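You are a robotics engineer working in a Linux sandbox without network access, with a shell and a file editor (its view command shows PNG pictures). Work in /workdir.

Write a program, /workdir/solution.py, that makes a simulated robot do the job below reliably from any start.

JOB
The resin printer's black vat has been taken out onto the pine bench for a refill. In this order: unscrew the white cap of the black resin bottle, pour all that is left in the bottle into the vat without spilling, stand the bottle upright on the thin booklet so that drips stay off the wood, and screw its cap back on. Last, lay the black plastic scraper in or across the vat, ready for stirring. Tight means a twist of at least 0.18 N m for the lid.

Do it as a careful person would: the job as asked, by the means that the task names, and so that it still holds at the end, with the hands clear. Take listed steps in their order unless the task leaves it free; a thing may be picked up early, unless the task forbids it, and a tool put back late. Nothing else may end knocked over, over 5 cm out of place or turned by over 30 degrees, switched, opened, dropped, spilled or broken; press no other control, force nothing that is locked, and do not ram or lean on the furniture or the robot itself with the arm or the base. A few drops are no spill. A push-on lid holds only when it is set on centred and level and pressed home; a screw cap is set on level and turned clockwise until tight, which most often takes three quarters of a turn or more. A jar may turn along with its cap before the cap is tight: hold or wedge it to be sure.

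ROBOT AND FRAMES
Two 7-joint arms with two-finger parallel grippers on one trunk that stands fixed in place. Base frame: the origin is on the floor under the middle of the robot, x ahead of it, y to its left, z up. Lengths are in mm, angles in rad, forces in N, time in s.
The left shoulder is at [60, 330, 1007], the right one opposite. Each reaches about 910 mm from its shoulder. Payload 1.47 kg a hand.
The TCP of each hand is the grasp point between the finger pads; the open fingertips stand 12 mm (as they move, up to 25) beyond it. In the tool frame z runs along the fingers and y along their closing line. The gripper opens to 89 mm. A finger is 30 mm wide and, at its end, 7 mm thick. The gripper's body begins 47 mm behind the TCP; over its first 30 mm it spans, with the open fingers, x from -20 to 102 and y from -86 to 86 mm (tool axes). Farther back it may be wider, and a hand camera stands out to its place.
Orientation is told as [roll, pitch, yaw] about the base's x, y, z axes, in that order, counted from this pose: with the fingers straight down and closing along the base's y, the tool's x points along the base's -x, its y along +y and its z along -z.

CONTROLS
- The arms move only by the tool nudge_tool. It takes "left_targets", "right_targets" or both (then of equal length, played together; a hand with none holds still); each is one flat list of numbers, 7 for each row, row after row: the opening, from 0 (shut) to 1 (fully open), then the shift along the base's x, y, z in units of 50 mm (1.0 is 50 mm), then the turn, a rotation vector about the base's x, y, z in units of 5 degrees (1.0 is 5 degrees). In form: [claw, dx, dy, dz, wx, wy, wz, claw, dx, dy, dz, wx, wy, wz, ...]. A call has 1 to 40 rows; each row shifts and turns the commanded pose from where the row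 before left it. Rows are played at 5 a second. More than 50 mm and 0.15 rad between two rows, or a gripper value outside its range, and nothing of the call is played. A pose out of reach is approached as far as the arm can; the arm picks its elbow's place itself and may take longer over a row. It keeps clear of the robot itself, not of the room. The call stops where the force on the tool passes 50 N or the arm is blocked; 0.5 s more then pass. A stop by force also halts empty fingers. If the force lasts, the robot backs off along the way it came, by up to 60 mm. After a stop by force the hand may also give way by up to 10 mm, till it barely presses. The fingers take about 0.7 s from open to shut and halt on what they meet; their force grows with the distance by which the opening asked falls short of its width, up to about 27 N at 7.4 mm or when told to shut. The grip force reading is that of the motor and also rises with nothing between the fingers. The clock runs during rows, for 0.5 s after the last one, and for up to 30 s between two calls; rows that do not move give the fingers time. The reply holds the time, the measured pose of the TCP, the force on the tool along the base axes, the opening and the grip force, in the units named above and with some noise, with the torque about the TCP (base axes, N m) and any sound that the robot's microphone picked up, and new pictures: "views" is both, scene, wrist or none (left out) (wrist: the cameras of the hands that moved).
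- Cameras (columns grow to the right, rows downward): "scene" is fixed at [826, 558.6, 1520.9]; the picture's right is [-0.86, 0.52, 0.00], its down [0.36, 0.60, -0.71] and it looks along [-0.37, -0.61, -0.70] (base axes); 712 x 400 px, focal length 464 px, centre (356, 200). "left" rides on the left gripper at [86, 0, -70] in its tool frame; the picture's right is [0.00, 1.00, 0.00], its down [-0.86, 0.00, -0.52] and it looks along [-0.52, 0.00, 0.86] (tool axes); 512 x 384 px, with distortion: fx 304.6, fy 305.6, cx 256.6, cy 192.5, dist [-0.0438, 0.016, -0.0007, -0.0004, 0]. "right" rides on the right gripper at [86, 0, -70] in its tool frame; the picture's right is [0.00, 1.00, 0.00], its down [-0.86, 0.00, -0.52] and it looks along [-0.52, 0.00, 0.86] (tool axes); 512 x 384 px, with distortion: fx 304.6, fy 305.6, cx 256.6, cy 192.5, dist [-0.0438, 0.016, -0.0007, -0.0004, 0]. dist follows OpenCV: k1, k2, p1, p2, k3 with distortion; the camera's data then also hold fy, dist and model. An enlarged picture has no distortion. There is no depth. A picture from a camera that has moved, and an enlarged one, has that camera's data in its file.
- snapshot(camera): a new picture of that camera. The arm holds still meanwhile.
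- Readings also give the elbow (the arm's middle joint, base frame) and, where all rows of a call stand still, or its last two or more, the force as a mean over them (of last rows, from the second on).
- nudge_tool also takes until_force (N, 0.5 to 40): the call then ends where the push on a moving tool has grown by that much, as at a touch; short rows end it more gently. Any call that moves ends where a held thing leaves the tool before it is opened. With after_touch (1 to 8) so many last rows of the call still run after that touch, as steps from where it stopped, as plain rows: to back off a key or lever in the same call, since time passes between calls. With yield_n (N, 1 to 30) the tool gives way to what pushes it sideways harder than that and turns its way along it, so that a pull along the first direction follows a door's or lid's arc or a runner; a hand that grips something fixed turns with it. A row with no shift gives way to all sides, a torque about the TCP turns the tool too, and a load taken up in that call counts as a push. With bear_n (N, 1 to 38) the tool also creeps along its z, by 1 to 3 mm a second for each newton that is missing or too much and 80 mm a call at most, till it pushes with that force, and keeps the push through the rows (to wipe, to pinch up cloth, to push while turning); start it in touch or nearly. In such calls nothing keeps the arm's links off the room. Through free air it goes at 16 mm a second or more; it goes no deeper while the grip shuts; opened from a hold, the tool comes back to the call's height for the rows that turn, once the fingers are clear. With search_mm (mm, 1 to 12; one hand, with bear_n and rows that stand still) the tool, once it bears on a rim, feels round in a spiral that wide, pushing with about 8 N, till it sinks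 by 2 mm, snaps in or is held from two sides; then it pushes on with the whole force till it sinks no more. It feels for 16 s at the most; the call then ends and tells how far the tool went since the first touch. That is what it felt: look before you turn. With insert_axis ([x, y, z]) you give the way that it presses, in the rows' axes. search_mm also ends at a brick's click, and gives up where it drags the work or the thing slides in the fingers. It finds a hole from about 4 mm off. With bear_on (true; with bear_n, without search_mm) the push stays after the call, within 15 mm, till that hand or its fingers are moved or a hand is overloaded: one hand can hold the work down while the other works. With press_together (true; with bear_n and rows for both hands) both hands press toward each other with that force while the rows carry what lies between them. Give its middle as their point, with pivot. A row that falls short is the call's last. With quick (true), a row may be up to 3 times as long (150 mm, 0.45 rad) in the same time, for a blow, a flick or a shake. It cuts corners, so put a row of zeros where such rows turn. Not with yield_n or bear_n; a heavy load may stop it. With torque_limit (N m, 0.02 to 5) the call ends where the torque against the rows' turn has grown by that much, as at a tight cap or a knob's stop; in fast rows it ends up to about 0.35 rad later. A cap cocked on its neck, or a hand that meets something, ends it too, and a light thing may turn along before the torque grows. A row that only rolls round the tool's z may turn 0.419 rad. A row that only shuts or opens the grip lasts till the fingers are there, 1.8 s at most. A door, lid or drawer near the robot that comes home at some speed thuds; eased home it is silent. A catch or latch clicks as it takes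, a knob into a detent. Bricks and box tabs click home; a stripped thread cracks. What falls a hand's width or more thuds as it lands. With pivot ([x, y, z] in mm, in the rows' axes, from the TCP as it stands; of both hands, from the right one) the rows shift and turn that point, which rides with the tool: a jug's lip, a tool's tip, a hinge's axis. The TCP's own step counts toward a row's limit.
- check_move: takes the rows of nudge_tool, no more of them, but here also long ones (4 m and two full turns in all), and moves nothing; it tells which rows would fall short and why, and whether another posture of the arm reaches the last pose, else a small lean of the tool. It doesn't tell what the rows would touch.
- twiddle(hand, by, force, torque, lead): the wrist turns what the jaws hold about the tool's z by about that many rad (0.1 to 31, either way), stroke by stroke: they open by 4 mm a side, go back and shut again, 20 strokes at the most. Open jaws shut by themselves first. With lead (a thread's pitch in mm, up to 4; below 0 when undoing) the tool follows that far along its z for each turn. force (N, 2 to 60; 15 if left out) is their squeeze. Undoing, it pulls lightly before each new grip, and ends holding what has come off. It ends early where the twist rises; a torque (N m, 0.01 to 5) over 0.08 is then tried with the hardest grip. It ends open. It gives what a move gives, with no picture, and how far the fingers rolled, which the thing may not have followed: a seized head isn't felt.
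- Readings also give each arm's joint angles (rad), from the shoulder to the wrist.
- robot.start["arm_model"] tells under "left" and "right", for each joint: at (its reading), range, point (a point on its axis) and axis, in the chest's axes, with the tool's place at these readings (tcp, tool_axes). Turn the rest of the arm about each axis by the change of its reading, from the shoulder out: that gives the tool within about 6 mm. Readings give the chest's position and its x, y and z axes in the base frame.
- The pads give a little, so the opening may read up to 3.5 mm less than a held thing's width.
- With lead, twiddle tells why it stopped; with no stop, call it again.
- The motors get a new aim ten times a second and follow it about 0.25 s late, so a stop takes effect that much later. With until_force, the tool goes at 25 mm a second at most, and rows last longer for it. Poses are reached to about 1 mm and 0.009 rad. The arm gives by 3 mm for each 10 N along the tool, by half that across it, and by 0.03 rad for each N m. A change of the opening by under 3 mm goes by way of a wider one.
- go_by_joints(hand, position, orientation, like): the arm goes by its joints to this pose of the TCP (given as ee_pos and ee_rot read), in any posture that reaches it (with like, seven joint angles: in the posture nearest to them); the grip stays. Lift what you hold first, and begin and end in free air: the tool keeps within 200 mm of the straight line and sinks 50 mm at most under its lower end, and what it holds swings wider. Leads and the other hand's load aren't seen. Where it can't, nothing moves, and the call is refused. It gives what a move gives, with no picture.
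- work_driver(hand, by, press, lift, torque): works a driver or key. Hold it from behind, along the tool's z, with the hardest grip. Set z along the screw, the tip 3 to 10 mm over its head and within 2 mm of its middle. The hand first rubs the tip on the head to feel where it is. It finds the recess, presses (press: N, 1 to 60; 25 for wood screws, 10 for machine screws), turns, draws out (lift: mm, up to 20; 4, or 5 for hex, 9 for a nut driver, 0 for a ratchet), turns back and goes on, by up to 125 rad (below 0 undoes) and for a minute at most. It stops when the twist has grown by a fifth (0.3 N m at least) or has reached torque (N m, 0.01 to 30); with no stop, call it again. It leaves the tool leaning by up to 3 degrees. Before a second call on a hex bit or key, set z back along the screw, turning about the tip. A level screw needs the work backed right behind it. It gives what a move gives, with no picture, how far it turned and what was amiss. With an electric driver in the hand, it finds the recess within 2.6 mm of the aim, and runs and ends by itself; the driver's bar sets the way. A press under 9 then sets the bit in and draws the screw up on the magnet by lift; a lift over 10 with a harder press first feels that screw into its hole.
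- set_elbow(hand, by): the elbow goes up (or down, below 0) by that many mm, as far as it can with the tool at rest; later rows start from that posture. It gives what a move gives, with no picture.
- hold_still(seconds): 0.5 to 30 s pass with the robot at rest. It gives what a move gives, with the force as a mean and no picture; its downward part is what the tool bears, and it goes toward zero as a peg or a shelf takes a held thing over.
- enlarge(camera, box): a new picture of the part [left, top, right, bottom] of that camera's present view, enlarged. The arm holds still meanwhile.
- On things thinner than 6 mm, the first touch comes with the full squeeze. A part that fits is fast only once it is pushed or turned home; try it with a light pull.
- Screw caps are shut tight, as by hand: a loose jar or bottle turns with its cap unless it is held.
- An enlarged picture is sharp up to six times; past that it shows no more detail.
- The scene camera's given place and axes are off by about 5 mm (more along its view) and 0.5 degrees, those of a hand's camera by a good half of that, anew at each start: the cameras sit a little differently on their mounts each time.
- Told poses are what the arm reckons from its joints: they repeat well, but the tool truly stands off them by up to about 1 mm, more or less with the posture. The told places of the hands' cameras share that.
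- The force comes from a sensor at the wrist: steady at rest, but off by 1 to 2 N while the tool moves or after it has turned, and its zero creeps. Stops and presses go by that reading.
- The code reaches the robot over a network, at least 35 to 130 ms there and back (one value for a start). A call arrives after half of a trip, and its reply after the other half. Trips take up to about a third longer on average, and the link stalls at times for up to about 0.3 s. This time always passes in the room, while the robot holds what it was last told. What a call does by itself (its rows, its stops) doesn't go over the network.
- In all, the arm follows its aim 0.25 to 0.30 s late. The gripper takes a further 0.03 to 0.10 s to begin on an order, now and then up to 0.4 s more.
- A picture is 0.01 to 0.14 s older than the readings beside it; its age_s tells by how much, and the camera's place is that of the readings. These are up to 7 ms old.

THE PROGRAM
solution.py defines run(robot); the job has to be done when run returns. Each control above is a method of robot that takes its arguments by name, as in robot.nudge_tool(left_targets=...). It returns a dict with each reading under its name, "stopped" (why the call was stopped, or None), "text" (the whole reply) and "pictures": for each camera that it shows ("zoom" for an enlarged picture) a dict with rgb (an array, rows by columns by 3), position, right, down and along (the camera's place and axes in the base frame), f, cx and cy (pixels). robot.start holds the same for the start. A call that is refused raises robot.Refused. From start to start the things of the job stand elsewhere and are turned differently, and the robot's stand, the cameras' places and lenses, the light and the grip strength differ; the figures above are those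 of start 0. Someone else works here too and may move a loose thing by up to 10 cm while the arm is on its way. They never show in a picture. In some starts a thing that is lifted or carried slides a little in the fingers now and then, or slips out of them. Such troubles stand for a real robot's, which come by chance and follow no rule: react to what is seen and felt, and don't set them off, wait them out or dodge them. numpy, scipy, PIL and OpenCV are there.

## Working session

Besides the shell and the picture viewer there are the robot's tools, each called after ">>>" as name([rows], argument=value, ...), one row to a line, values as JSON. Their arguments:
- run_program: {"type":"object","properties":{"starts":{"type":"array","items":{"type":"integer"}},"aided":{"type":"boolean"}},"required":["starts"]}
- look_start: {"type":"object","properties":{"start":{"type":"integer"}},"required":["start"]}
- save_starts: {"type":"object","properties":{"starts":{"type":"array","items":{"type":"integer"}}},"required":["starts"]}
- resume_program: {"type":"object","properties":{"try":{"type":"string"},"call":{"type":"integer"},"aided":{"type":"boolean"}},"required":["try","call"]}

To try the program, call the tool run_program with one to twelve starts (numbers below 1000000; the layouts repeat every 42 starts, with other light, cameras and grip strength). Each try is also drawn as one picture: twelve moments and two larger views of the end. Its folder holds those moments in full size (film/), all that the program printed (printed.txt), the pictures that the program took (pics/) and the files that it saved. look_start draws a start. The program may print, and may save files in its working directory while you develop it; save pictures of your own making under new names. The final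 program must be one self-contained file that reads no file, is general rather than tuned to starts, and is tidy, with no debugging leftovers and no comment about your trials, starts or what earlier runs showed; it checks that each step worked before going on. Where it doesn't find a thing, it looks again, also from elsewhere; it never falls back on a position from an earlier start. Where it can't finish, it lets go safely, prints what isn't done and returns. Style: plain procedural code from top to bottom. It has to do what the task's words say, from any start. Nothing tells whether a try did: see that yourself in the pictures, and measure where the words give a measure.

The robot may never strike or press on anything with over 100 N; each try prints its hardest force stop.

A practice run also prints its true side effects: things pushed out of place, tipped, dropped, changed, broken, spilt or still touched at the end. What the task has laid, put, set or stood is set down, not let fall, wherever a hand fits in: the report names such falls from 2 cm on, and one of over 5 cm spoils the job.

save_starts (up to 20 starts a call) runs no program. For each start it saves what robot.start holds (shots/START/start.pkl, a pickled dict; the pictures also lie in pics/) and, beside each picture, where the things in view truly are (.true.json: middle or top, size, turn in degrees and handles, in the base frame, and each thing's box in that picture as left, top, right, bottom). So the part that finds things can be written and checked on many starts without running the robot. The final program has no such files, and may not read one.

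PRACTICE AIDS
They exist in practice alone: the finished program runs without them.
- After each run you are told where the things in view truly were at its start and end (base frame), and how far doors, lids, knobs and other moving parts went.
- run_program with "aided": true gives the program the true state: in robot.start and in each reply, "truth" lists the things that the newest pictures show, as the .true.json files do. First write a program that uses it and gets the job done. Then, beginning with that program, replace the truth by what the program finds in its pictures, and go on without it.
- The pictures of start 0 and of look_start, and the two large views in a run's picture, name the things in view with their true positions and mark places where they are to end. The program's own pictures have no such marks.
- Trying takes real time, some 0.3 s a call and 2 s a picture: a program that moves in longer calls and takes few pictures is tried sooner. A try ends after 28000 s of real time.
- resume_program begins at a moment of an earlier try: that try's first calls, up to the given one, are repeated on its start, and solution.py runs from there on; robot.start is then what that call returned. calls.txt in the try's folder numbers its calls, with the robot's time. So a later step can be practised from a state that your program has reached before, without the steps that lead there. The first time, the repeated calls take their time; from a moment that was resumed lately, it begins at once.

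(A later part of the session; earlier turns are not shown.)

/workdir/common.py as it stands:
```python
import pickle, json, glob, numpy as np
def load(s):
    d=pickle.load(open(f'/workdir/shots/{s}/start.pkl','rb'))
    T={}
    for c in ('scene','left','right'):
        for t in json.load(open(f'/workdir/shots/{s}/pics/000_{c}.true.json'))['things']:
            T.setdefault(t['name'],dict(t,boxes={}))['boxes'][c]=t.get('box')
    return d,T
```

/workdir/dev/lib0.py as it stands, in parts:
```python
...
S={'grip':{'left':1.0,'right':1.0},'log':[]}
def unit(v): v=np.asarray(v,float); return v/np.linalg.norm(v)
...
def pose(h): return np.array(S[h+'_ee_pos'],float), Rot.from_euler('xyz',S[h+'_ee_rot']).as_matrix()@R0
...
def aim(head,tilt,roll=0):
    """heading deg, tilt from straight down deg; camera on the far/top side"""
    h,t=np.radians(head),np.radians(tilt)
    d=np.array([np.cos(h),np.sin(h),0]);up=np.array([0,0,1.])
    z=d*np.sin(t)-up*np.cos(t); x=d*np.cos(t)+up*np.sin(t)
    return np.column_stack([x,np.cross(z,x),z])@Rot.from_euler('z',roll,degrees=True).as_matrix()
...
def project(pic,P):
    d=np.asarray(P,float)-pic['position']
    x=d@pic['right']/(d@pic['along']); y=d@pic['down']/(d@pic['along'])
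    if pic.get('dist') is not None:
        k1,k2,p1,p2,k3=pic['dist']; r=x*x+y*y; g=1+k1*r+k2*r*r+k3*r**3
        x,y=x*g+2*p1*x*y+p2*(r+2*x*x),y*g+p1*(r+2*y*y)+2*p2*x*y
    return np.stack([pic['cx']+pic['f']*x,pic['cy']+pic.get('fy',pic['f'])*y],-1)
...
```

>>> run_program(starts=[23], aided=true)

```text
start 23: the program ran to its end; ended at 32 s after 28 calls; force stops 0; side effects: none; picture: runs/003_start23/film.png
truly, at the start (base frame, mm): resin bottle middle [764.0, 184.0, 859.0], turned -147.0 degrees; resin vat middle [620.0, 50.0, 795.0], turned 90.0 degrees; booklet middle [865.0, -215.0, 782.0], turned 121.0 degrees; plastic scraper middle [842.0, -20.0, 786.0], turned -120.0 degrees
truly, at the end (base frame, mm): resin bottle middle [764.0, 184.0, 859.0], turned -147.0 degrees; resin vat middle [620.0, 50.0, 795.0], turned 90.0 degrees; booklet middle [865.0, -215.0, 782.0], turned 121.0 degrees; plastic scraper middle [842.0, -20.0, 786.0], turned -120.0 degrees; wash and cure station power switch middle [945.0, -60.0, 826.0], turned to -7.0 degrees (shut -7.0, open 7.0); wash and cure station start button middle [947.0, -5.0, 832.0], slid to -0.0 (shut 0.0, open 3.0); lid middle [764.0, 184.0, 933.0], turned -147.0 degrees; wash and cure station mode dial middle [939.0, 150.0, 844.0], turned to -0.0 degrees (shut 0.0, open 70.0); wash and cure station door middle [951.0, 52.0, 1127.0], turned to 0.0 degrees (shut 0.0, open 110.0); wooden tile middle [762.0, 543.0, 938.0], turned -8.0 degrees; wash tub middle [1092.0, 55.0, 1105.0], turned -90.0 degrees; tile case front clasp middle [806.0, 493.0, 966.0], turned to -0.0 degrees (shut 0.0, open 60.0); wooden tile middle [769.0, 591.0, 938.0], turned -8.0 degrees; clear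 tile case lid middle [815.0, 560.0, 973.0], turned -8.0 degrees; plywood card middle [737.0, 372.0, 806.0], turned 1.0 degrees; wooden tile middle [812.0, 536.0, 938.0], turned -8.0 degrees
truly, parts that move: tile case front clasp turns from 0 (shut) to 60 (open) degrees: -0 at the start, -0 to -0 on the way, -0 at the end; wash and cure station door turns from 0 (shut) to 110 (open) degrees: 0 at the start, 0 to 0 on the way, 0 at the end; wash and cure station power switch turns from -7 (shut) to 7 (open) degrees: -7 at the start, -7 to -7 on the way, -7 at the end; wash and cure station start button slides from 0 (shut) to 3 (open) mm: -0 at the start, -0 to -0 on the way, -0 at the end; wash and cure station mode dial turns from 0 (shut) to 70 (open) degrees: -0 at the start, -0 to -0 on the way, -0 at the end
op_z': [780.0, 810.0]}, {'name': 'booklet', 'centre': [865.0, -215.0, 782.0], 'size': [100.0, 130.0, 4.0], 'yaw': 121.0, 'tilt': 0, 'foot_top_z': [780.0, 784.0]}, {'name': 'plastic scraper', 'centre': [842.0, -20.0, 786.0], 'size': [160.0, 90.0, 12.0], 'yaw': -120.0, 'tilt': 0, 'foot_top_z': [780.0, 792.0]}, {'name': 'wooden tile', 'centre': [762.0, 543.0, 938.0], 'size': [44.0, 42.0, 20.0], 'yaw': -8.0, 'tilt': 0, 'foot_top_z': [928.0, 948.0]}, {'name': 'tile case front clasp', 'centre': [806.0, 493.0, 966.0], 'handles': [[805.0, 492.0, 971.0]], 'moves': 'turns', 'axis': [0.99, -0.14, 0.0], 'pivot': [805.0, 492.0, 951.0], 'now': -0.0, 'shut_open': [0.0, 60.0]}, {'name': 'wooden tile', 'centre': [769.0, 591.0, 938.0], 'size': [44.0, 42.0, 20.0], 'yaw': -8.0, 'tilt': 0, 'foot_top_z': [928.0, 948.0]}, {'name': 'wash and cure station door', 'centre': [951.0, 52.0, 1127.0], 'handles': [[923.0, -88.0, 1080.0]], 'moves': 'turns', 'axis': [0.0, 0.0, -1.0], 'pivot':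 [949.0, 220.0, 780.0], 'now': 0.0, 'shut_open': [0.0, 110.0]}, {'name': 'wash and cure station power switch', 'centre': [945.0, -60.0, 826.0], 'handles': [[940.0, -60.0, 816.0]], 'moves': 'turns', 'axis': [0.0, -1.0, 0.0], 'pivot': [945.0, -60.0, 826.0], 'now': -7.0, 'shut_open': [-7.0, 7.0]}, {'name': 'clear tile case lid', 'centre': [815.0, 560.0, 973.0], 'size': [186.0, 131.0, 10.0], 'yaw': -8.0, 'tilt': 0, 'foot_top_z': [968.0, 978.0]}, {'name': 'wooden tile', 'centre': [812.0, 536.0, 938.0], 'size': [44.0, 42.0, 20.0], 'yaw': -8.0, 'tilt': 0, 'foot_top_z': [928.0, 948.0]}, {'name': 'clear offcut box lid', 'centre': [795.0, 575.0, 920.0], 'size': [241.0, 176.0, 10.0], 'yaw': -4.0, 'tilt': 0, 'foot_top_z': [915.0, 925.0]}, {'name': 'clear tile case', 'centre': [815.0, 560.0, 946.0], 'size': [170.0, 134.0, 42.0], 'yaw': -8.0, 'tilt': 0, 'foot_top_z': [925.0, 967.0]}, {'name': 'wash and cure station start button', 'centre': [947.0, -5.0, 832.0], 'handles': [[942.0, -5.0, 832.0]], 'moves': 'slides', 'axis': [1.0, 0.0, 0.0], 'now': -0.0, 'shut_open': [0.0, 3.0]}, {'name': 'wooden tile', 'centre': [818.0, 584.0, 938.0], 'size': [44.0, 42.0, 20.0], 'yaw': -8.0, 'tilt': 0, 'foot_top_z': [928.0, 948.0]}, {'name': 'wood block', 'centre': [735.0, 545.0, 817.0], 'size': [46.0, 46.0, 68.0], 'yaw': -3.0, 'tilt': 0, 'foot_top_z': [783.0, 851.0]}], 'pictures': {}}
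t32.0 r [781.7 -49.9 855.8] err [-0.3  0.1 -0.2] 0.4 F [0.1, -0.2, -0.9] T [0.2, -0.16, 0.05] w 88.4 0.0 q [0.4, 0.84, -0.09, 1.57, -0.36, -0.14, 0.4]
```

```bash
cd /workdir/runs/003_start23; ls . pics; cut -c1-420 printed.txt | grep -v '^left_\|^right_\|^chest' | head -70; head -5 calls.txt | cut -c1-200
cat > /workdir/dev/mont.py <<'E'
import sys,pickle,cv2,numpy as np
# usage: mont.py out cols height files...
out,cols,H=sys.argv[1],int(sys.argv[2]),int(sys.argv[3]); ims=[]
for f in sys.argv[4:]:
    flip=f.endswith('~'); f=f.rstrip('~')
    im=pickle.load(open(f,'rb'))['rgb'][...,::-1] if f.endswith('.pkl') else cv2.imread(f)
    if flip: im=im[::-1,::-1]
    im=cv2.resize(im,(int(im.shape[1]*H/im.shape[0]),H),interpolation=cv2.INTER_AREA if H<im.shape[0] else cv2.INTER_CUBIC)
    cv2.putText(im,'/'.join(f.split('/')[-3:])[-34:-4],(3,14),0,0.45,(0,255,255),1); ims.append(im)
rows=[np.hstack(ims[i:i+cols]) for i in range(0,len(ims),cols)]; W=max(r.shape[1] for r in rows)
cv2.imwrite(out,np.vstack([np.pad(r,((0,0),(0,W-r.shape[1]),(0,0))) for r in rows]))
E
python3 /workdir/dev/mont.py /tmp/a.png 3 520 z_side.pkl z_top.pkl z_top36.pkl z_bottle.pkl z_scraper.pkl r_scr_z.pkl~
python3 /workdir/dev/mont.py /tmp/b.png 3 384 r_over.pkl~ l_over.pkl~ l_printer.pkl~ r_printer.pkl~ r_printer2.pkl~ s_b.pkl
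```

```text
.:
calls.txt
film
film.png
l_over.pkl
l_printer.pkl
log.pkl
pics
printed.txt
r_over.pkl
r_printer.pkl
r_printer2.pkl
r_scr.pkl
r_scr_z.pkl
s_a.pkl
s_b.pkl
s_side.pkl
solution.py
z_bottle.pkl
z_scraper.pkl
z_side.pkl
z_top.pkl
z_top36.pkl

pics:
000_left.json
000_left.png
000_right.json
000_right.png
000_scene.json
000_scene.png
001_zoom.json
001_zoom.png
002_zoom.json
002_zoom.png
006_right.json
006_right.png
008_left.json
008_left.png
011_left.json
011_left.png
015_right.json
015_right.png
017_right.json
017_right.png
018_scene.json
018_scene.png
020_scene.json
020_scene.png
021_zoom.json
021_zoom.png
023_zoom.json
023_zoom.png
025_zoom.json
025_zoom.png
030_right.json
030_right.png
031_zoom.json
031_zoom.png
032_scene.json
032_scene.png
[{'name': 'resin bottle', 'centre': [764.0, 184.0, 859.0], 'size': [72.0, 72.0, 158.0], 'yaw': -147.0, 'tilt': 0, 'foot_top_z': [780.0, 938.0]}, {'name': 'resin vat', 'centre': [620.0, 50.0, 795.0], 'size': [200.0, 135.0, 30.0], 'yaw': 90.0, 'tilt': 0, 'foot_top_z': [780.0, 810.0]}, {'name': 'booklet', 'centre': [865.0, -215.0, 782.0], 'size': [100.0, 130.0, 4.0], 'yaw': 121.0, 'tilt': 0, 'foot_top_z': [780.0, 784.0]
z_bottle 424.6289873285539 167.32523091768164
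{'position': array([ 661.7, -661.4, 1540.2]), 'right': array([1.  , 0.09, 0.  ]), 'down': array([ 0.06, -0.69, -0.72]), 'along': array([-0.06,  0.72, -0.69]), 'f': 1865.4, 'cx': 53.8, 'cy': 346.7, 'age_s': 0.021, 'rgb': (400, 712, 3)}
4.44 times; it has an f, cx and cy of its own
z_scraper 457.682521390591 249.3984385868093
{'position': array([ 661.7, -661.4, 1540.2]), 'right': array([1.  , 0.09, 0.  ]), 'down': array([ 0.06, -0.69, -0.72]), 'along': array([-0.06,  0.72, -0.69]), 'f': 2098.6, 'cx': -149.0, 'cy': -45.0, 'age_s': 0.024, 'rgb': (400, 712, 3)}
5.00 times; it has an f, cx and cy of its own
t1.9 l [ 349.6  350.6 1150.2] err [-0.4  0.6  0.2] None F [-0.3, -0.1, 0.3] T [0.02, -0.04, 0.01] w 88.7 0.0 q [1.06, -0.83, -0.6, 2.0, -0.44, 1.84, -2.64] 
t5.6 r [ 519.5 -199.7 1099.1] err [-0.5  0.3 -0.9] 0.1 F [-0.3, 0.0, -0.9] T [0.16, -0.16, -0.01] w 88.7 0.0 q [0.39, -0.28, -0.09, 2.06, -0.08, 1.01, 0.16] 
time: 5.6
['stopped', 'text', 'time', 'left_ee_pos', 'left_ee_rot', 'left_wrist_force', 'left_torque', 'left_gripper_width', 'left_grip_force', 'left_joint angles', 'left_elbow', 'right_ee_pos', 'right_ee_rot', 'right_wrist_force', 'right_torque', 'right_gripper_width', 'right_grip_force', 'right_joint angles', 'right_elbow', 'chest position', 'chest axes', 'truth', 'pictures']
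t9.2 l [ 520.1  249.9 1120.4] err [ 0.1 -0.1  0.4] 0.2 F [1.1, -1.9, -3.2] T [0.24, 0.02, 0.17] w 88.7 0.1 q [0.0, -0.31, 0.13, 2.03, 0.09, 1.07, -0.16] 
t12.1 l [ 519.6  249.6 1120.2] err [-0.4 -0.4  0.2] 0.2 F [1.3, -1.8, -3.5] T [-0.15, -0.44, 0.3] w 88.7 0.0 q [1.38, -0.76, -1.13, 2.86, 0.04, -0.93, -0.7] 
t14.8 l [ 449.4  450.5 1150. ] err [-0.6  0.5  0. ] 0.4 F [1.3, -2.0, -3.5] T [0.27, -0.06, 0.24] w 88.7 0.0 q [-0.28, -0.61, -0.08, 2.26, 0.15, 1.0, -0.4] 
t17.9 r [ 560.1 -250.7 1099.4] err [ 0.1 -0.7 -0.6] 0.1 F [-0.2, -0.2, -1.1] T [0.16, -0.22, 0.05] w 88.7 0.1 q [0.64, 0.26, -0.7, 2.62, -0.36, -1.5, 0.27] 
t20.5 r [ 700.3 -349.  1081.4] err [0.3 1.  1.4] 0.3 F [0.1, -0.1, -1.1] T [0.19, -0.18, 0.06] w 88.7 0.0 q [-0.19, 0.97, -0.39, 1.29, -1.01, -1.62, 0.96] 
t24.0 r [ 680.4 -252.1 1079.6] err [ 0.4 -2.1 -0.4] 0.3 F [0.0, -0.3, -0.3] T [0.16, -0.08, 0.03] w 88.7 0.1 q [0.44, 0.37, -0.44, 2.29, -0.19, -1.09, -0.59] 
z_side 324.5288965178296 240.2190995820791
{'position': array([ 661.7, -661.4, 1540.2]), 'right': array([1.  , 0.09, 0.  ]), 'down': array([ 0.06, -0.69, -0.72]), 'along': array([-0.06,  0.72, -0.69]), 'f': 645.7, 'cx': 405.2, 'cy': 138.5, 'age_s': 0.027, 'rgb': (400, 712, 3)}
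1.54 times; it has an f, cx and cy of its own
t27.6 r [ 680.6 -250.2 1079.7] err [ 0.6 -0.2 -0.3] 0.2 F [0.0, 0.0, -0.8] T [0.1, -0.21, 0.03] w 88.7 0.0 q [0.15, 0.34, -0.09, 2.3, -0.15, -1.08, 0.84] 
z_top 324.5288965178296 240.2190995820791
{'position': array([ 661.7, -661.4, 1540.2]), 'right': array([1.  , 0.09, 0.  ]), 'down': array([ 0.06, -0.69, -0.72]), 'along': array([-0.06,  0.72, -0.69]), 'f': 645.7, 'cx': 405.2, 'cy': 138.5, 'age_s': 0.037, 'rgb': (400, 712, 3)}
1.54 times; it has an f, cx and cy of its own
t28.9 r [ 680.7 -250.3 1079.5] err None None F [0.1, 0.0, -1.1] T [0.11, -0.25, 0.04] w 36.0 0.1 q [0.15, 0.34, -0.09, 2.3, -0.15, -1.08, 0.84] 
time: 28.9
right joints allow a turn about the tool's z of: [4.712, -6.109]
z_top36 324.5288965178296 240.2190995820791
{'position': array([ 661.7, -661.4, 1540.2]), 'right': array([1.  , 0.09, 0.  ]), 'down': array([ 0.06, -0.69, -0.72]), 'along': array([-0.06,  0.72, -0.69]), 'f': 645.7, 'cx': 405.2, 'cy': 138.5, 'age_s': 0.029, 'rgb': (400, 712, 3)}
1.54 times; it has an f, cx and cy of its own
{'stopped': None, 'text': 'right hand would fall short: row 1 (row 1: the arm is stretched; short by 128.0 mm and 0.0 rad; no clear posture reaches the last pose from here)', 'right hand would fall short': 'row 1 (row 1: the arm is stretched; short by 128.0 mm and 0.0 rad; no clear posture reaches the last pose from here)', 'truth': [{'name': 'resin bottle', 'centre': [764.0, 184.0, 859.0], 'size': [72.0, 72.0, 158.0
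{'stopped': None, 'text': 'every row is in reach', 'every row is in reach': '', 'truth': [{'name': 'resin bottle', 'centre': [764.0, 184.0, 859.0], 'size': [72.0, 72.0, 158.0], 'yaw': -147.0, 'tilt': 0, 'foot_top_z': [780.0, 938.0]}, {'name': 'resin vat', 'centre': [620.0, 50.0, 795.0], 'size': [200.0, 135.0, 30.0], 'yaw': 90.0, 'tilt': 0, 'foot_top_z': [780.0, 810.0]}, {'name': 'booklet', 'centre': [865.0, -215.0, 7
t32.0 r [781.7 -49.9 855.8] err [-0.3  0.1 -0.2] 0.4 F [0.1, -0.2, -0.9] T [0.2, -0.16, 0.05] w 88.4 0.0 q [0.4, 0.84, -0.09, 1.57, -0.36, -0.14, 0.4] 
1 0.1 s enlarge
2 0.1 s enlarge
3 1.9 s nudge_tool
4 5.6 s go_by_joints
5 5.7 s snapshot
```

View /tmp/a.png

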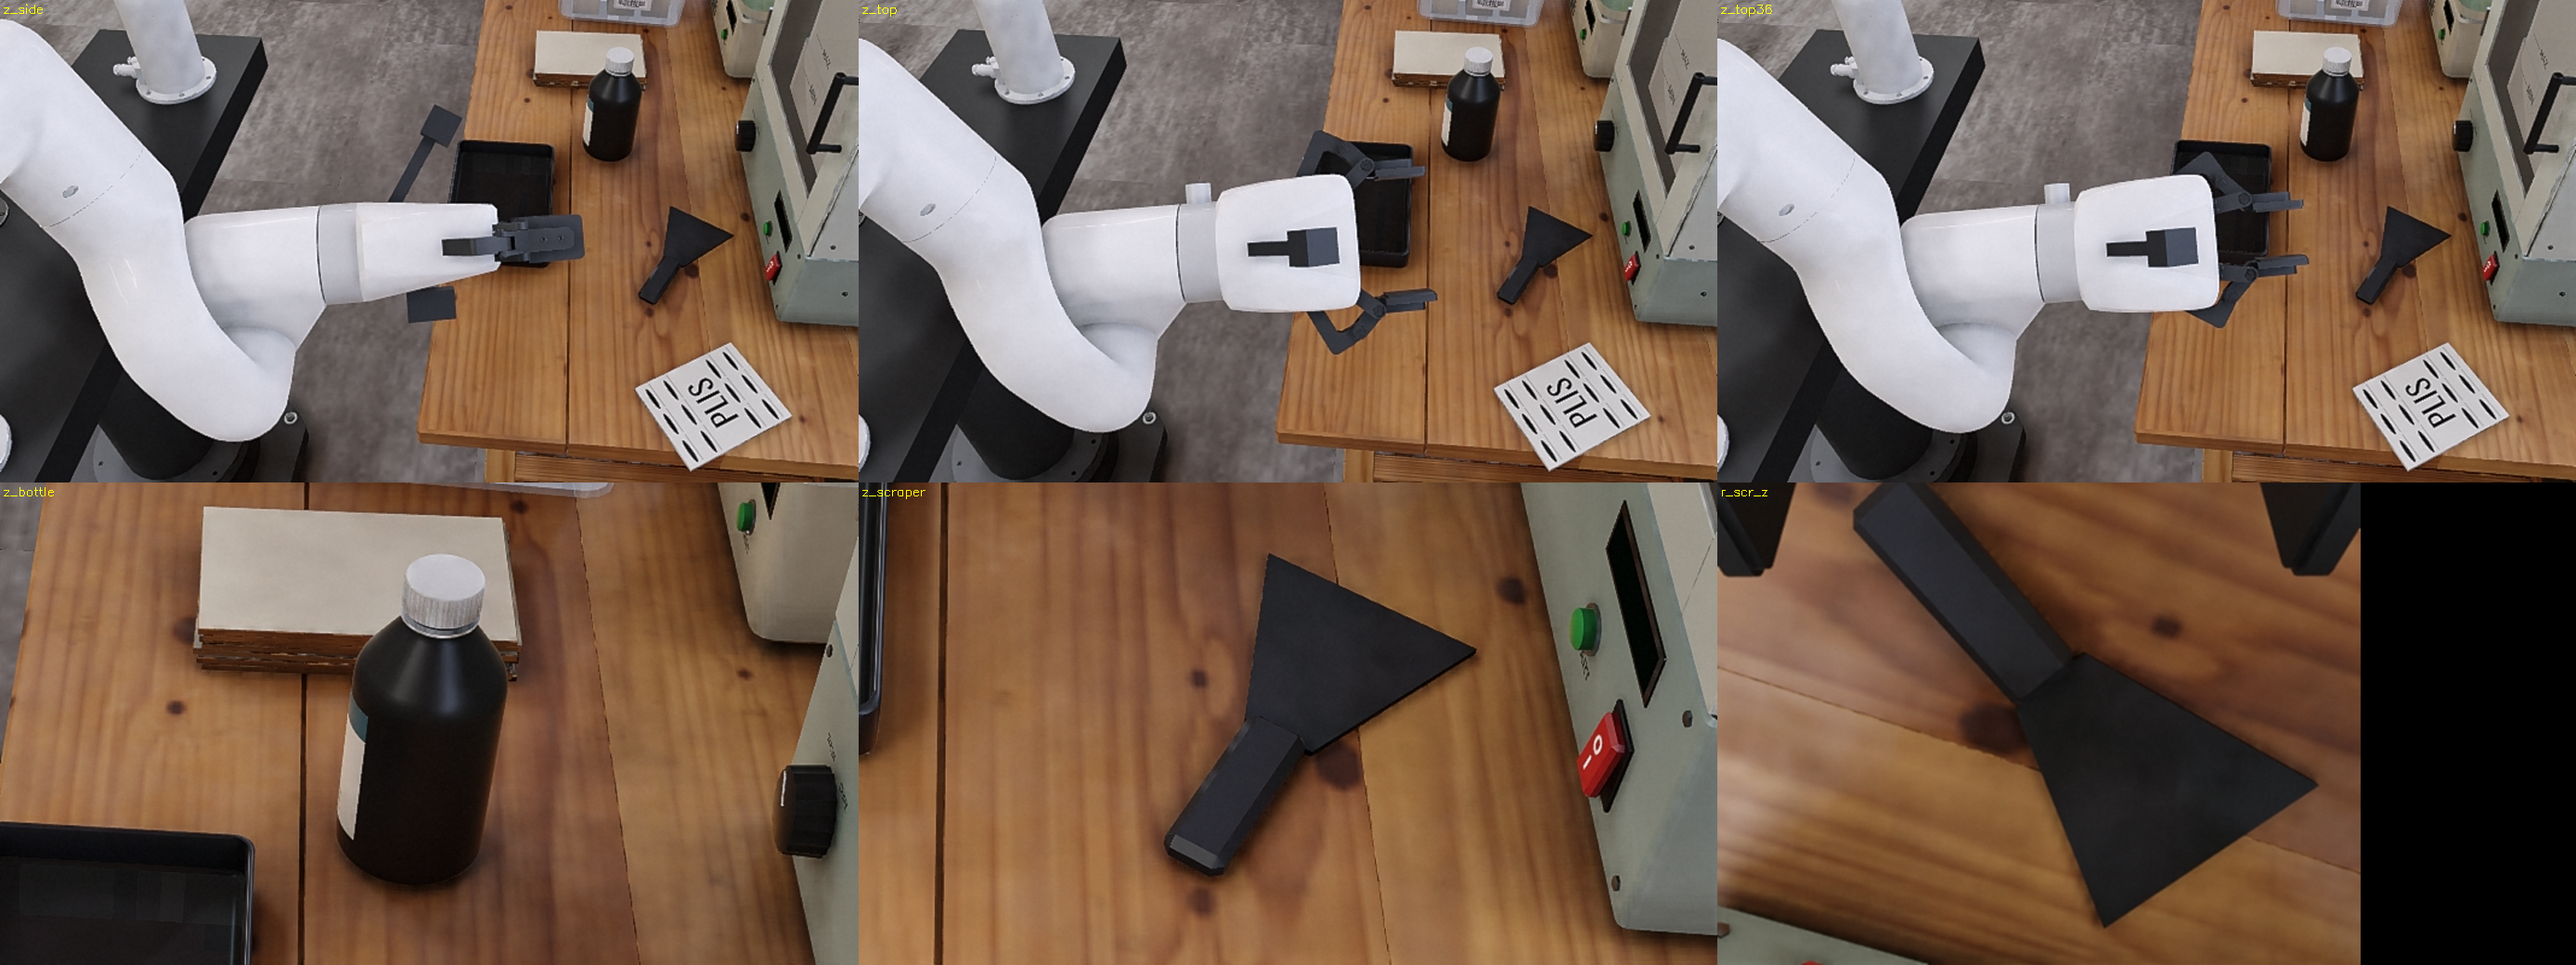

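View /tmp/b.png

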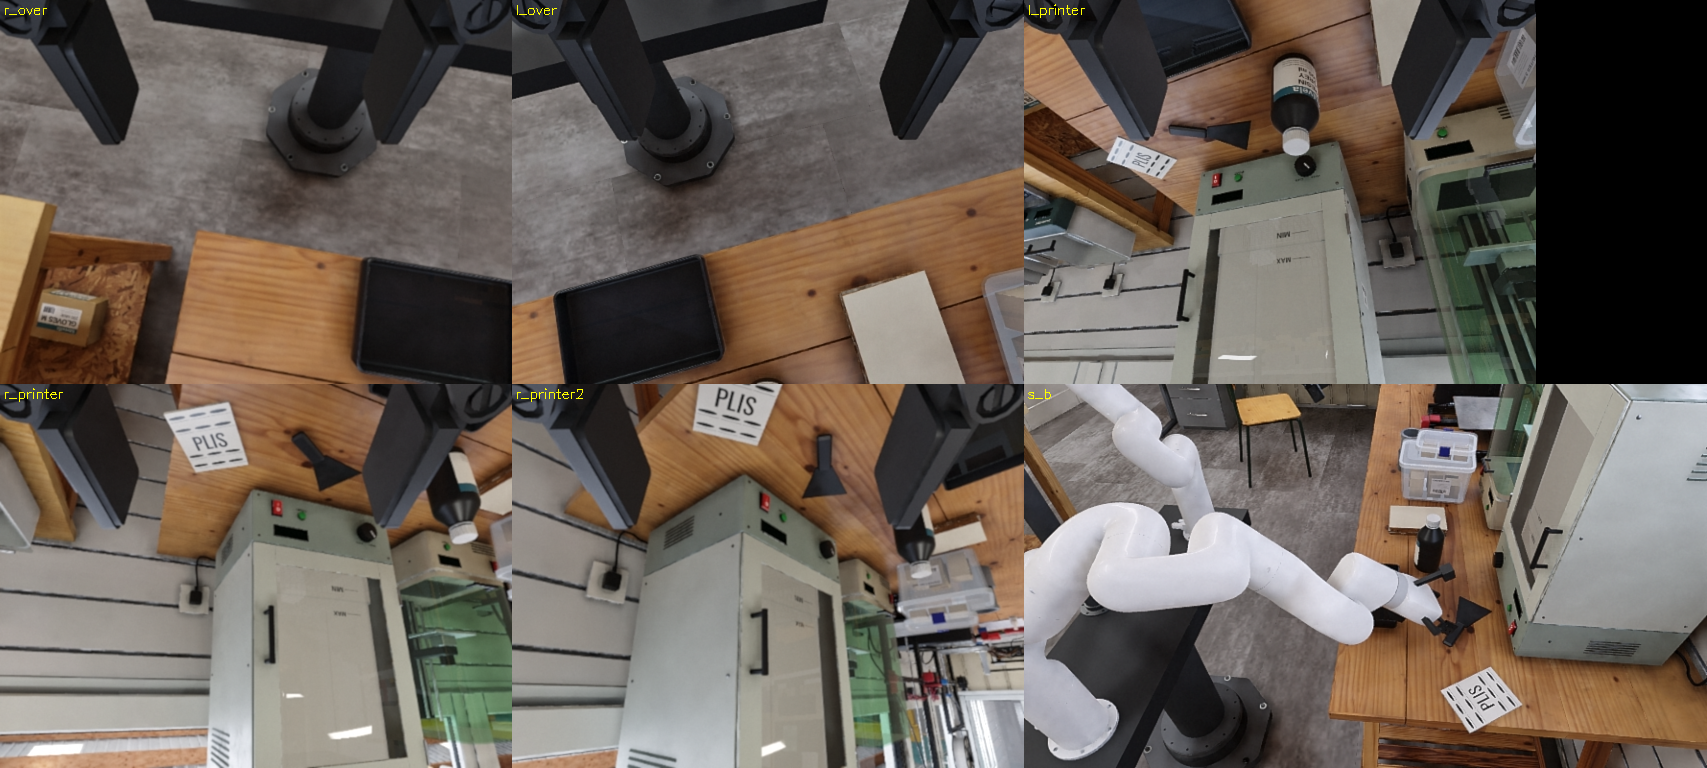

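```bash
cd /workdir/runs/003_start23; cat > /tmp/m.py <<'E'
import sys; sys.path.insert(0,'/workdir/dev')
from lib0 import *
np.set_printoptions(suppress=True,precision=1,linewidth=200)
L=lambda n:pickle.load(open(n+'.pkl','rb'))
sc=L('s_a')
def fix(z,ref):
    for k in('right','down','along','position'): z[k]=ref[k]
    return z
print({k:v for k,v in L('r_scr_z').items() if k not in('rgb','state')}, L('r_scr_z')['right'].tolist(), L('r_scr')['right'].tolist(), sc['right'].tolist(), L('z_side')['right'].tolist())
def ortho(pic,O,ex,ey,xr,yr,res,grid):
    xs=np.arange(xr[0],xr[1],res); ys=np.arange(yr[1],yr[0],-res)
    P=O+xs[None,:,None]*np.array(ex)+ys[:,None,None]*np.array(ey)
    uv=project(pic,P).astype(np.float32)
    im=cv2.remap(pic['rgb'][...,::-1].copy(),uv[...,0]-.5,uv[...,1]-.5,cv2.INTER_CUBIC)
    im=(255*(im/255.)**0.7).astype(np.uint8); g=im.copy()
    for x in range(xr[0],xr[1],grid):
        c=int((x-xr[0])/res); cv2.line(g,(c,0),(c,9999),(0,255,0),1); 
    for y in range(yr[0],yr[1],grid):
        c=int((yr[1]-y)/res); cv2.line(g,(0,c),(9999,c),(0,255,0),1)
    im=cv2.addWeighted(im,.7,g,.3,0)
    for x in range(xr[0],xr[1],grid*2): cv2.putText(im,str(x),(int((x-xr[0])/res),12),0,.38,(0,0,255),1)
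    for y in range(yr[0],yr[1],grid*2): cv2.putText(im,str(y),(0,int((yr[1]-y)/res)),0,.38,(0,0,255),1)
    return im
ims=[]
for n,ax in(('z_side',0),('z_top',1),('z_top36',1)):
    z=fix(L(n),sc); S.update(z['state']); p,R=pose('right')
    ims.append(ortho(z,p,R[:,2],R[:,ax],(-400 if ax==0 else -160,40),(-160,120),.5,20))
top=np.hstack(ims)
a=np.radians(-120); ex=np.array([np.cos(a),np.sin(a),0]); ey=np.array([-np.sin(a),np.cos(a),0])
b=[ortho(L('r_scr'),np.array([842,-20,792.]),ex,ey,(-100,100),(-60,60),.33,10),ortho(fix(L('z_scraper'),sc),np.array([842,-20,792.]),ex,ey,(-100,100),(-60,60),.33,10)]
b=np.hstack(b); b=np.pad(b,((0,0),(0,top.shape[1]-b.shape[1]),(0,0)))
cv2.imwrite('/tmp/a.png',np.vstack([top,b]))
cv2.imwrite('/tmp/b.png',ortho(sc,np.array([0,0,780.]),[0,-1,0],[1,0,0],(-700,400),(450,1100),1,50))
log=L('log'); print(log[3]['text']); print(log[4]['text'])
E
python3 /tmp/m.py
```

```text
{'position': array([783.8, -49. , 966.9]), 'right': array([ 0.3, -0.9,  0. ]), 'down': array([-0.9, -0.3, -0.3]), 'along': array([ 0.3,  0.1, -0.9]), 'f': 491.2, 'cx': 256.7, 'cy': 233.7, 'age_s': 0.024} [0.3385, -0.941, 0.0073] [0.3388, -0.9409, 0.0074] [0.9962, 0.087, 0.0] [0.9962, 0.087, 0.0]
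time: 1.9
left_ee_pos: [349.6, 350.6, 1150.2]
left_ee_rot: [-0.002, -0.002, -0.002]
left_wrist_force: [-0.3, -0.1, 0.3]
left_torque: [0.02, -0.04, 0.01]
left_gripper_width: 88.7
left_grip_force: 0.0
left_joint angles: [1.059, -0.831, -0.597, 2.004, -0.443, 1.843, -2.641]
left_elbow: [-5.9, 508.0, 1237.0]
right_ee_pos: [357.7, -159.0, 1162.0]
right_ee_rot: [0.004, -0.002, 0.002]
right_wrist_force: [0.2, -0.3, 0.0]
right_torque: [0.04, 0.02, 0.0]
right_gripper_width: 88.7
right_grip_force: 0.0
right_joint angles: [1.162, -0.466, -0.445, 1.868, -0.195, 1.693, -2.41]
right_elbow: [45.1, -421.0, 1289.9]
left joints allow a turn about the tool's z of: [1.396, -6.283]
chest position: [-0.2, 0.2, 1007.2]
chest axes: [[1.0, 0.0, 0.0001], [0.0, 1.0, 0.0], [-0.0001, 0.0, 1.0]]
time: 5.6
left_ee_pos: [349.7, 350.1, 1150.1]
left_ee_rot: [0.0, 0.0, 0.0]
left_wrist_force: [0.0, -0.3, 0.2]
left_torque: [0.05, 0.01, 0.0]
left_gripper_width: 88.7
left_grip_force: 0.1
left_joint angles: [1.059, -0.827, -0.595, 2.004, -0.445, 1.843, -2.639]
left_elbow: [-5.0, 506.9, 1237.1]
right_ee_pos: [519.5, -199.7, 1099.1]
right_ee_rot: [0.0, 0.349, -2.965]
right_wrist_force: [-0.3, 0.0, -0.9]
right_torque: [0.16, -0.16, -0.01]
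right_gripper_width: 88.7
right_grip_force: 0.0
right_joint angles: [0.394, -0.276, -0.089, 2.061, -0.08, 1.011, 0.161]
right_elbow: [35.1, -346.0, 1302.9]
chest position: [-0.1, 0.2, 1007.2]
chest axes: [[1.0, 0.0, 0.0], [0.0, 1.0, 0.0], [0.0, 0.0, 1.0]]
```

View /tmp/a.png

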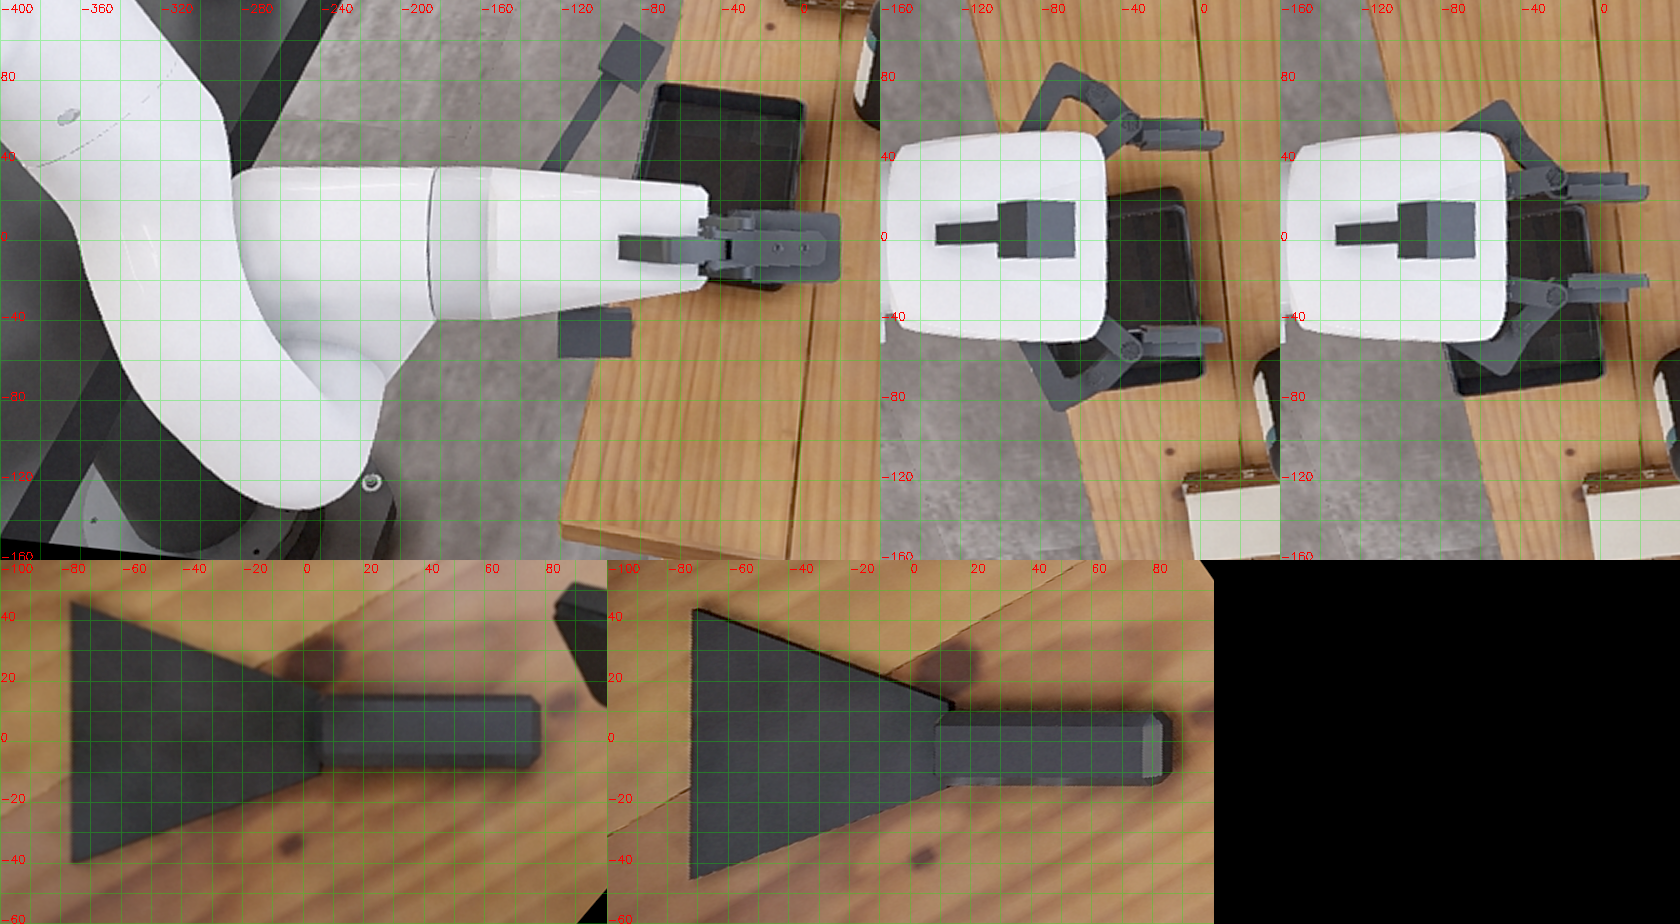

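View /tmp/b.png

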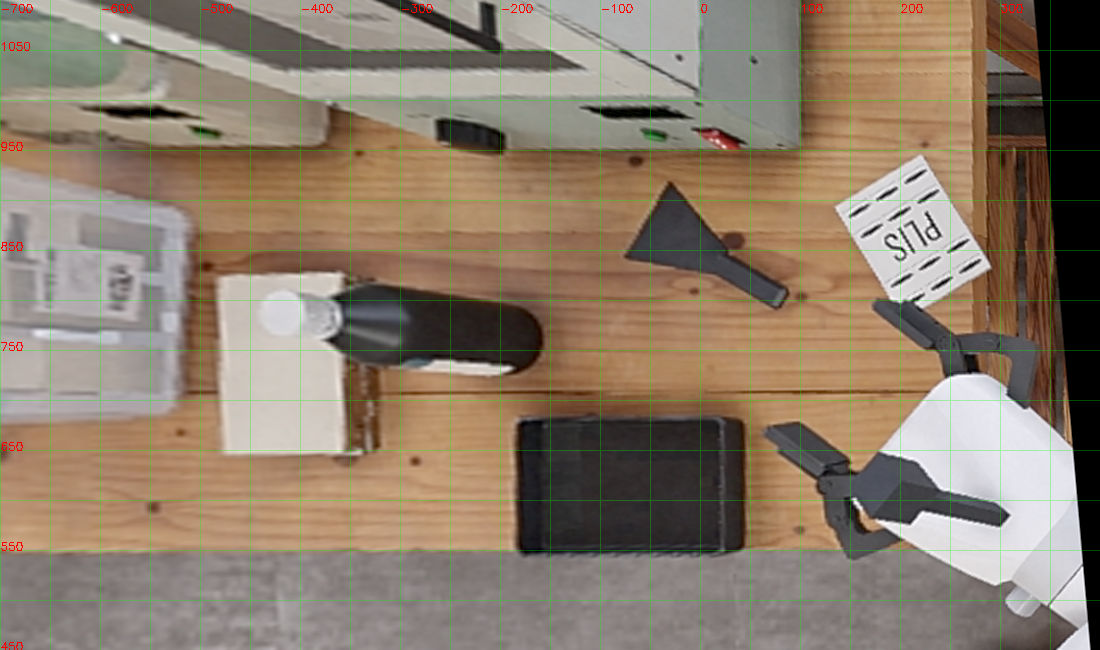

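```bash
cd /workdir
cat > dev/kin.py <<'E'
def turn_about(a,t):
    K=np.array([[0,-a[2],a[1]],[a[2],0,-a[0]],[-a[1],a[0],0]])
    return np.eye(3)+np.sin(t)*K+(1-np.cos(t))*K@K
def forward(h,q):
    m=S['arm_model'][h]; R=np.eye(3); t=np.array(S['chest position'],float); P=[];A=[]
    for p,a,d in zip(np.array(m['point']),np.array(m['axis']),np.asarray(q)-m['at']):
        a=unit(a); P.append(R@p+t); A.append(R@a); Q=turn_about(a,d)
        t=t+R@(p-Q@p); R=R@Q
    return R@m['tcp']+t,R@np.array(m['tool_axes']).T,np.array(P),np.array(A)
def inverse(h,p,R,q,it=60,like=None):
    q=np.array(q,float); lo,hi=np.array(S['arm_model'][h]['range']).T
    for i in range(it):
        c,C,P,A=forward(h,q)
        e=np.r_[(p-c)/300,Rot.from_matrix(R@C.T).as_rotvec()]
        if np.linalg.norm(e)<1e-3 and (like is None or i>20): break
        J=np.vstack([np.cross(A,c-P).T/300,A.T]); Ji=J.T@np.linalg.inv(J@J.T+0.002*np.eye(6))
        d=Ji@e
        if like is not None and i<20: d+=0.3*(np.eye(7)-Ji@J)@(np.asarray(like)-q)
        q=np.clip(q+d*min(1,0.4/max(1e-9,abs(d).max())),lo+.03,hi-.03)
    return q,np.linalg.norm(e)
E
cat dev/lib0.py dev/kin.py > dev/lib1.py
cat > /tmp/k.py <<'E'
import sys; sys.path[:0]=['/workdir/dev','/workdir']
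from lib1 import *
from common import load
np.set_printoptions(suppress=True,precision=2,linewidth=200)
log=pickle.load(open('/workdir/runs/003_start23/log.pkl','rb')); S.update(log[0])
for l in log[3::4]:
    S.update(l)
    for h in('right',):
        c,C,P,A=forward(h,l[h+'_joint angles']); p,R=pose(h); print(c-p,np.degrees(Rot.from_matrix(C@R.T).magnitude()),P[3]-l[h+'_elbow'])
for b in([764,184],[597,228],[620,50],[595,-226],[890,-151]):
  head=np.degrees(np.arctan2(b[1]+330,b[0]-60))
  for dh in(0,15):
    for sg in(1,-1):
        like=[head/57,0.8,0,1.5,2.4*sg,0.8,-2.4*sg]
        q,e=inverse('right',np.r_[b,868],aim(head+dh,80),like,like=like); c,C,P,A=forward('right',q)
        print(b,dh,sg,q,round(e,3),'elbow',P[3],'wrist',P[4],'ax6',A[5])
E
python3 /tmp/k.py
```

```text
[-0.44  0.12  0.42] 0.04827757785068692 [-0.06  0.28  0.36]Traceback (most recent call last):
  File "/tmp/k.py", line 9, in <module>
    c,C,P,A=forward(h,l[h+'_joint angles']); p,R=pose(h); print(c-p,np.degrees(Rot.from_matrix(C@R.T).magnitude()),P[3]-l[h+'_elbow'])
                      ~^^^^^^^^^^^^^^^^^^^
KeyError: 'right_joint angles'
```

```bash
cd /workdir; sed -i "s/for l in log\[3::4\]/for l in [l for l in log if 'time' in l and 'right_elbow' in l][::2]/" /tmp/k.py; python3 /tmp/k.py; python3 -c "
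import pickle
log=pickle.load(open('/workdir/runs/003_start23/log.pkl','rb')); print({k:v for k,v in log[5].items() if k!='truth'})"
```

```text
[-0.34  0.02  0.42] 0.04827757785068692 [0.04 0.28 0.36]
[-0.29 -0.17  0.41] 0.16114787585663956 [-0.68  0.58  0.46]
[ 0.25 -0.46 -0.1 ] 0.06945659398663774 [-0.1   0.71  0.52]
[0.1  0.21 0.18] 0.09026631085615794 [-0.14 -0.34  0.61]
[-0.01 -0.24 -0.56] 0.09475766014775255 [-0.05  0.77 -0.39]
[-0.12  0.57 -0.28] 0.051182008037469716 [0.04 0.3  0.39]
[764, 184] 0 1 [ 0.82  1.31 -0.43  0.69  3.02  0.22 -2.69] 0.086 elbow [ 277.67 -129.05 1036.91] wrist [558.07  74.19 978.46] ax6 [ 0.59 -0.63  0.5 ]
[764, 184] 0 -1 [ 0.44  1.31  0.43  0.69 -3.02  0.22  2.69] 0.088 elbow [ 317.66 -183.87 1036.74] wrist [596.78  21.17 978.42] ax6 [ 0.42 -0.76 -0.5 ]
[764, 184] 15 1 [ 0.67  1.23 -0.15  0.83  2.43  0.45 -2.38] 0.0 elbow [ 294.07 -152.63 1056.01] wrist [576.63  35.04 965.  ] ax6 [ 0.64 -0.36  0.68]
[764, 184] 15 -1 [ 0.22  1.79  1.4   0.68 -1.27 -0.11 -0.31] 0.001 elbow [ 325.63 -217.14  934.33] wrist [585.55  -0.73 839.72] ax6 [-0.71  0.64  0.3 ]
[597, 228] 0 1 [ 0.99  0.82 -0.23  1.55  3.02  0.61 -2.97] 0.121 elbow [ 206.19 -128.15 1170.12] wrist [428.27  70.6  984.31] ax6 [ 0.77 -0.59  0.24]
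[597, 228] 0 -1 [ 0.62  0.82  0.22  1.55 -3.02  0.61  2.98] 0.122 elbow [ 255.56 -175.67 1170.2 ] wrist [446.01  53.53 984.34] ax6 [ 0.62 -0.75 -0.24]
[597, 228] 15 1 [ 0.84  0.82 -0.12  1.56  2.64  0.71 -2.71] 0.0 elbow [ 231.07 -148.11 1169.37] wrist [457.27  41.17 978.7 ] ax6 [ 0.83 -0.37  0.42]
[597, 228] 15 -1 [-0.12  1.74  1.47  1.31 -3.02  0.15  1.33] 0.002 elbow [ 351.81 -312.18  951.6 ] wrist [542.68 -23.17 893.37] ax6 [-0.29 -0.03 -0.96]
[620, 50] 0 1 [ 0.8   0.55 -0.21  2.03  3.02  0.82 -3.02] 0.128 elbow [ 205.17 -195.97 1229.89] wrist [424.61 -72.9  984.84] ax6 [ 0.65 -0.74  0.17]
[620, 50] 0 -1 [ 0.39  0.55  0.21  2.03 -3.02  0.82  3.02] 0.13 elbow [ 238.12 -244.58 1229.87] wrist [433.6  -86.19 984.83] ax6 [ 0.45 -0.88 -0.17]
[620, 50] 15 1 [ 0.61  0.56 -0.12  2.01  2.69  0.89 -2.84] 0.0 elbow [ 226.6  -219.74 1227.89] wrist [ 452.2  -109.58  982.3 ] ax6 [ 0.76 -0.59  0.29]
[620, 50] 15 -1 [-0.25  0.76  0.81  2.01 -3.02  0.69  2.89] 0.626 elbow [ 291.22 -349.86 1193.47] wrist [ 467.72 -139.32  974.69] ax6 [ 0.23 -0.8  -0.55]
[595, -226] 0 1 [ 0.51  0.25 -0.3   2.54  3.02  1.03 -3.02] 0.132 elbow [ 174.16 -284.17 1278.25] wrist [ 367.36 -264.91  985.59] ax6 [ 0.32 -0.94  0.12]
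[595, -226] 0 -1 [-0.13  0.25  0.3   2.54 -3.02  1.03  3.02] 0.134 elbow [ 182.92 -329.49 1278.26] wrist [ 369.33 -275.19  985.59] ax6 [ 0.06 -0.99 -0.12]
[595, -226] 15 1 [ 0.15  0.27 -0.1   2.51  2.68  1.07 -2.95] 0.0 elbow [ 186.59 -315.98 1276.21] wrist [ 381.97 -314.12  984.37] ax6 [ 0.46 -0.87  0.18]
[595, -226] 15 -1 [-0.51  0.26  0.53  2.58 -3.02  0.99  3.02] 0.624 elbow [ 176.27 -363.8  1279.06] wrist [ 364.07 -323.39  985.05] ax6 [-0.1  -0.98 -0.17]
[890, -151] 0 1 [ 0.42  1.13 -0.36  1.01  3.02  0.36 -2.8 ] 0.103 elbow [ 328.43 -228.7  1086.42] wrist [ 659.21 -174.9   981.34] ax6 [ 0.3  -0.86  0.41]
[890, -151] 0 -1 [-0.    1.14  0.36  1.01 -3.02  0.36  2.8 ] 0.105 elbow [ 346.28 -311.62 1086.33] wrist [ 669.88 -224.39  981.34] ax6 [ 0.08 -0.91 -0.41]
[890, -151] 15 1 [ 0.25  1.1  -0.13  1.06  2.51  0.52 -2.51] 0.0 elbow [ 337.33 -265.84 1094.07] wrist [ 662.77 -217.26  971.26] ax6 [ 0.46 -0.67  0.58]
[890, -151] 15 -1 [-0.2   1.7   1.11  0.53 -2.07 -0.24  0.79] 0.001 elbow [ 351.23 -341.25  947.13] wrist [ 690.01 -314.31  858.55] ax6 [-0.43  0.57 -0.7 ]
{'stopped': None, 'text': 'taken', 'taken': ''}
```

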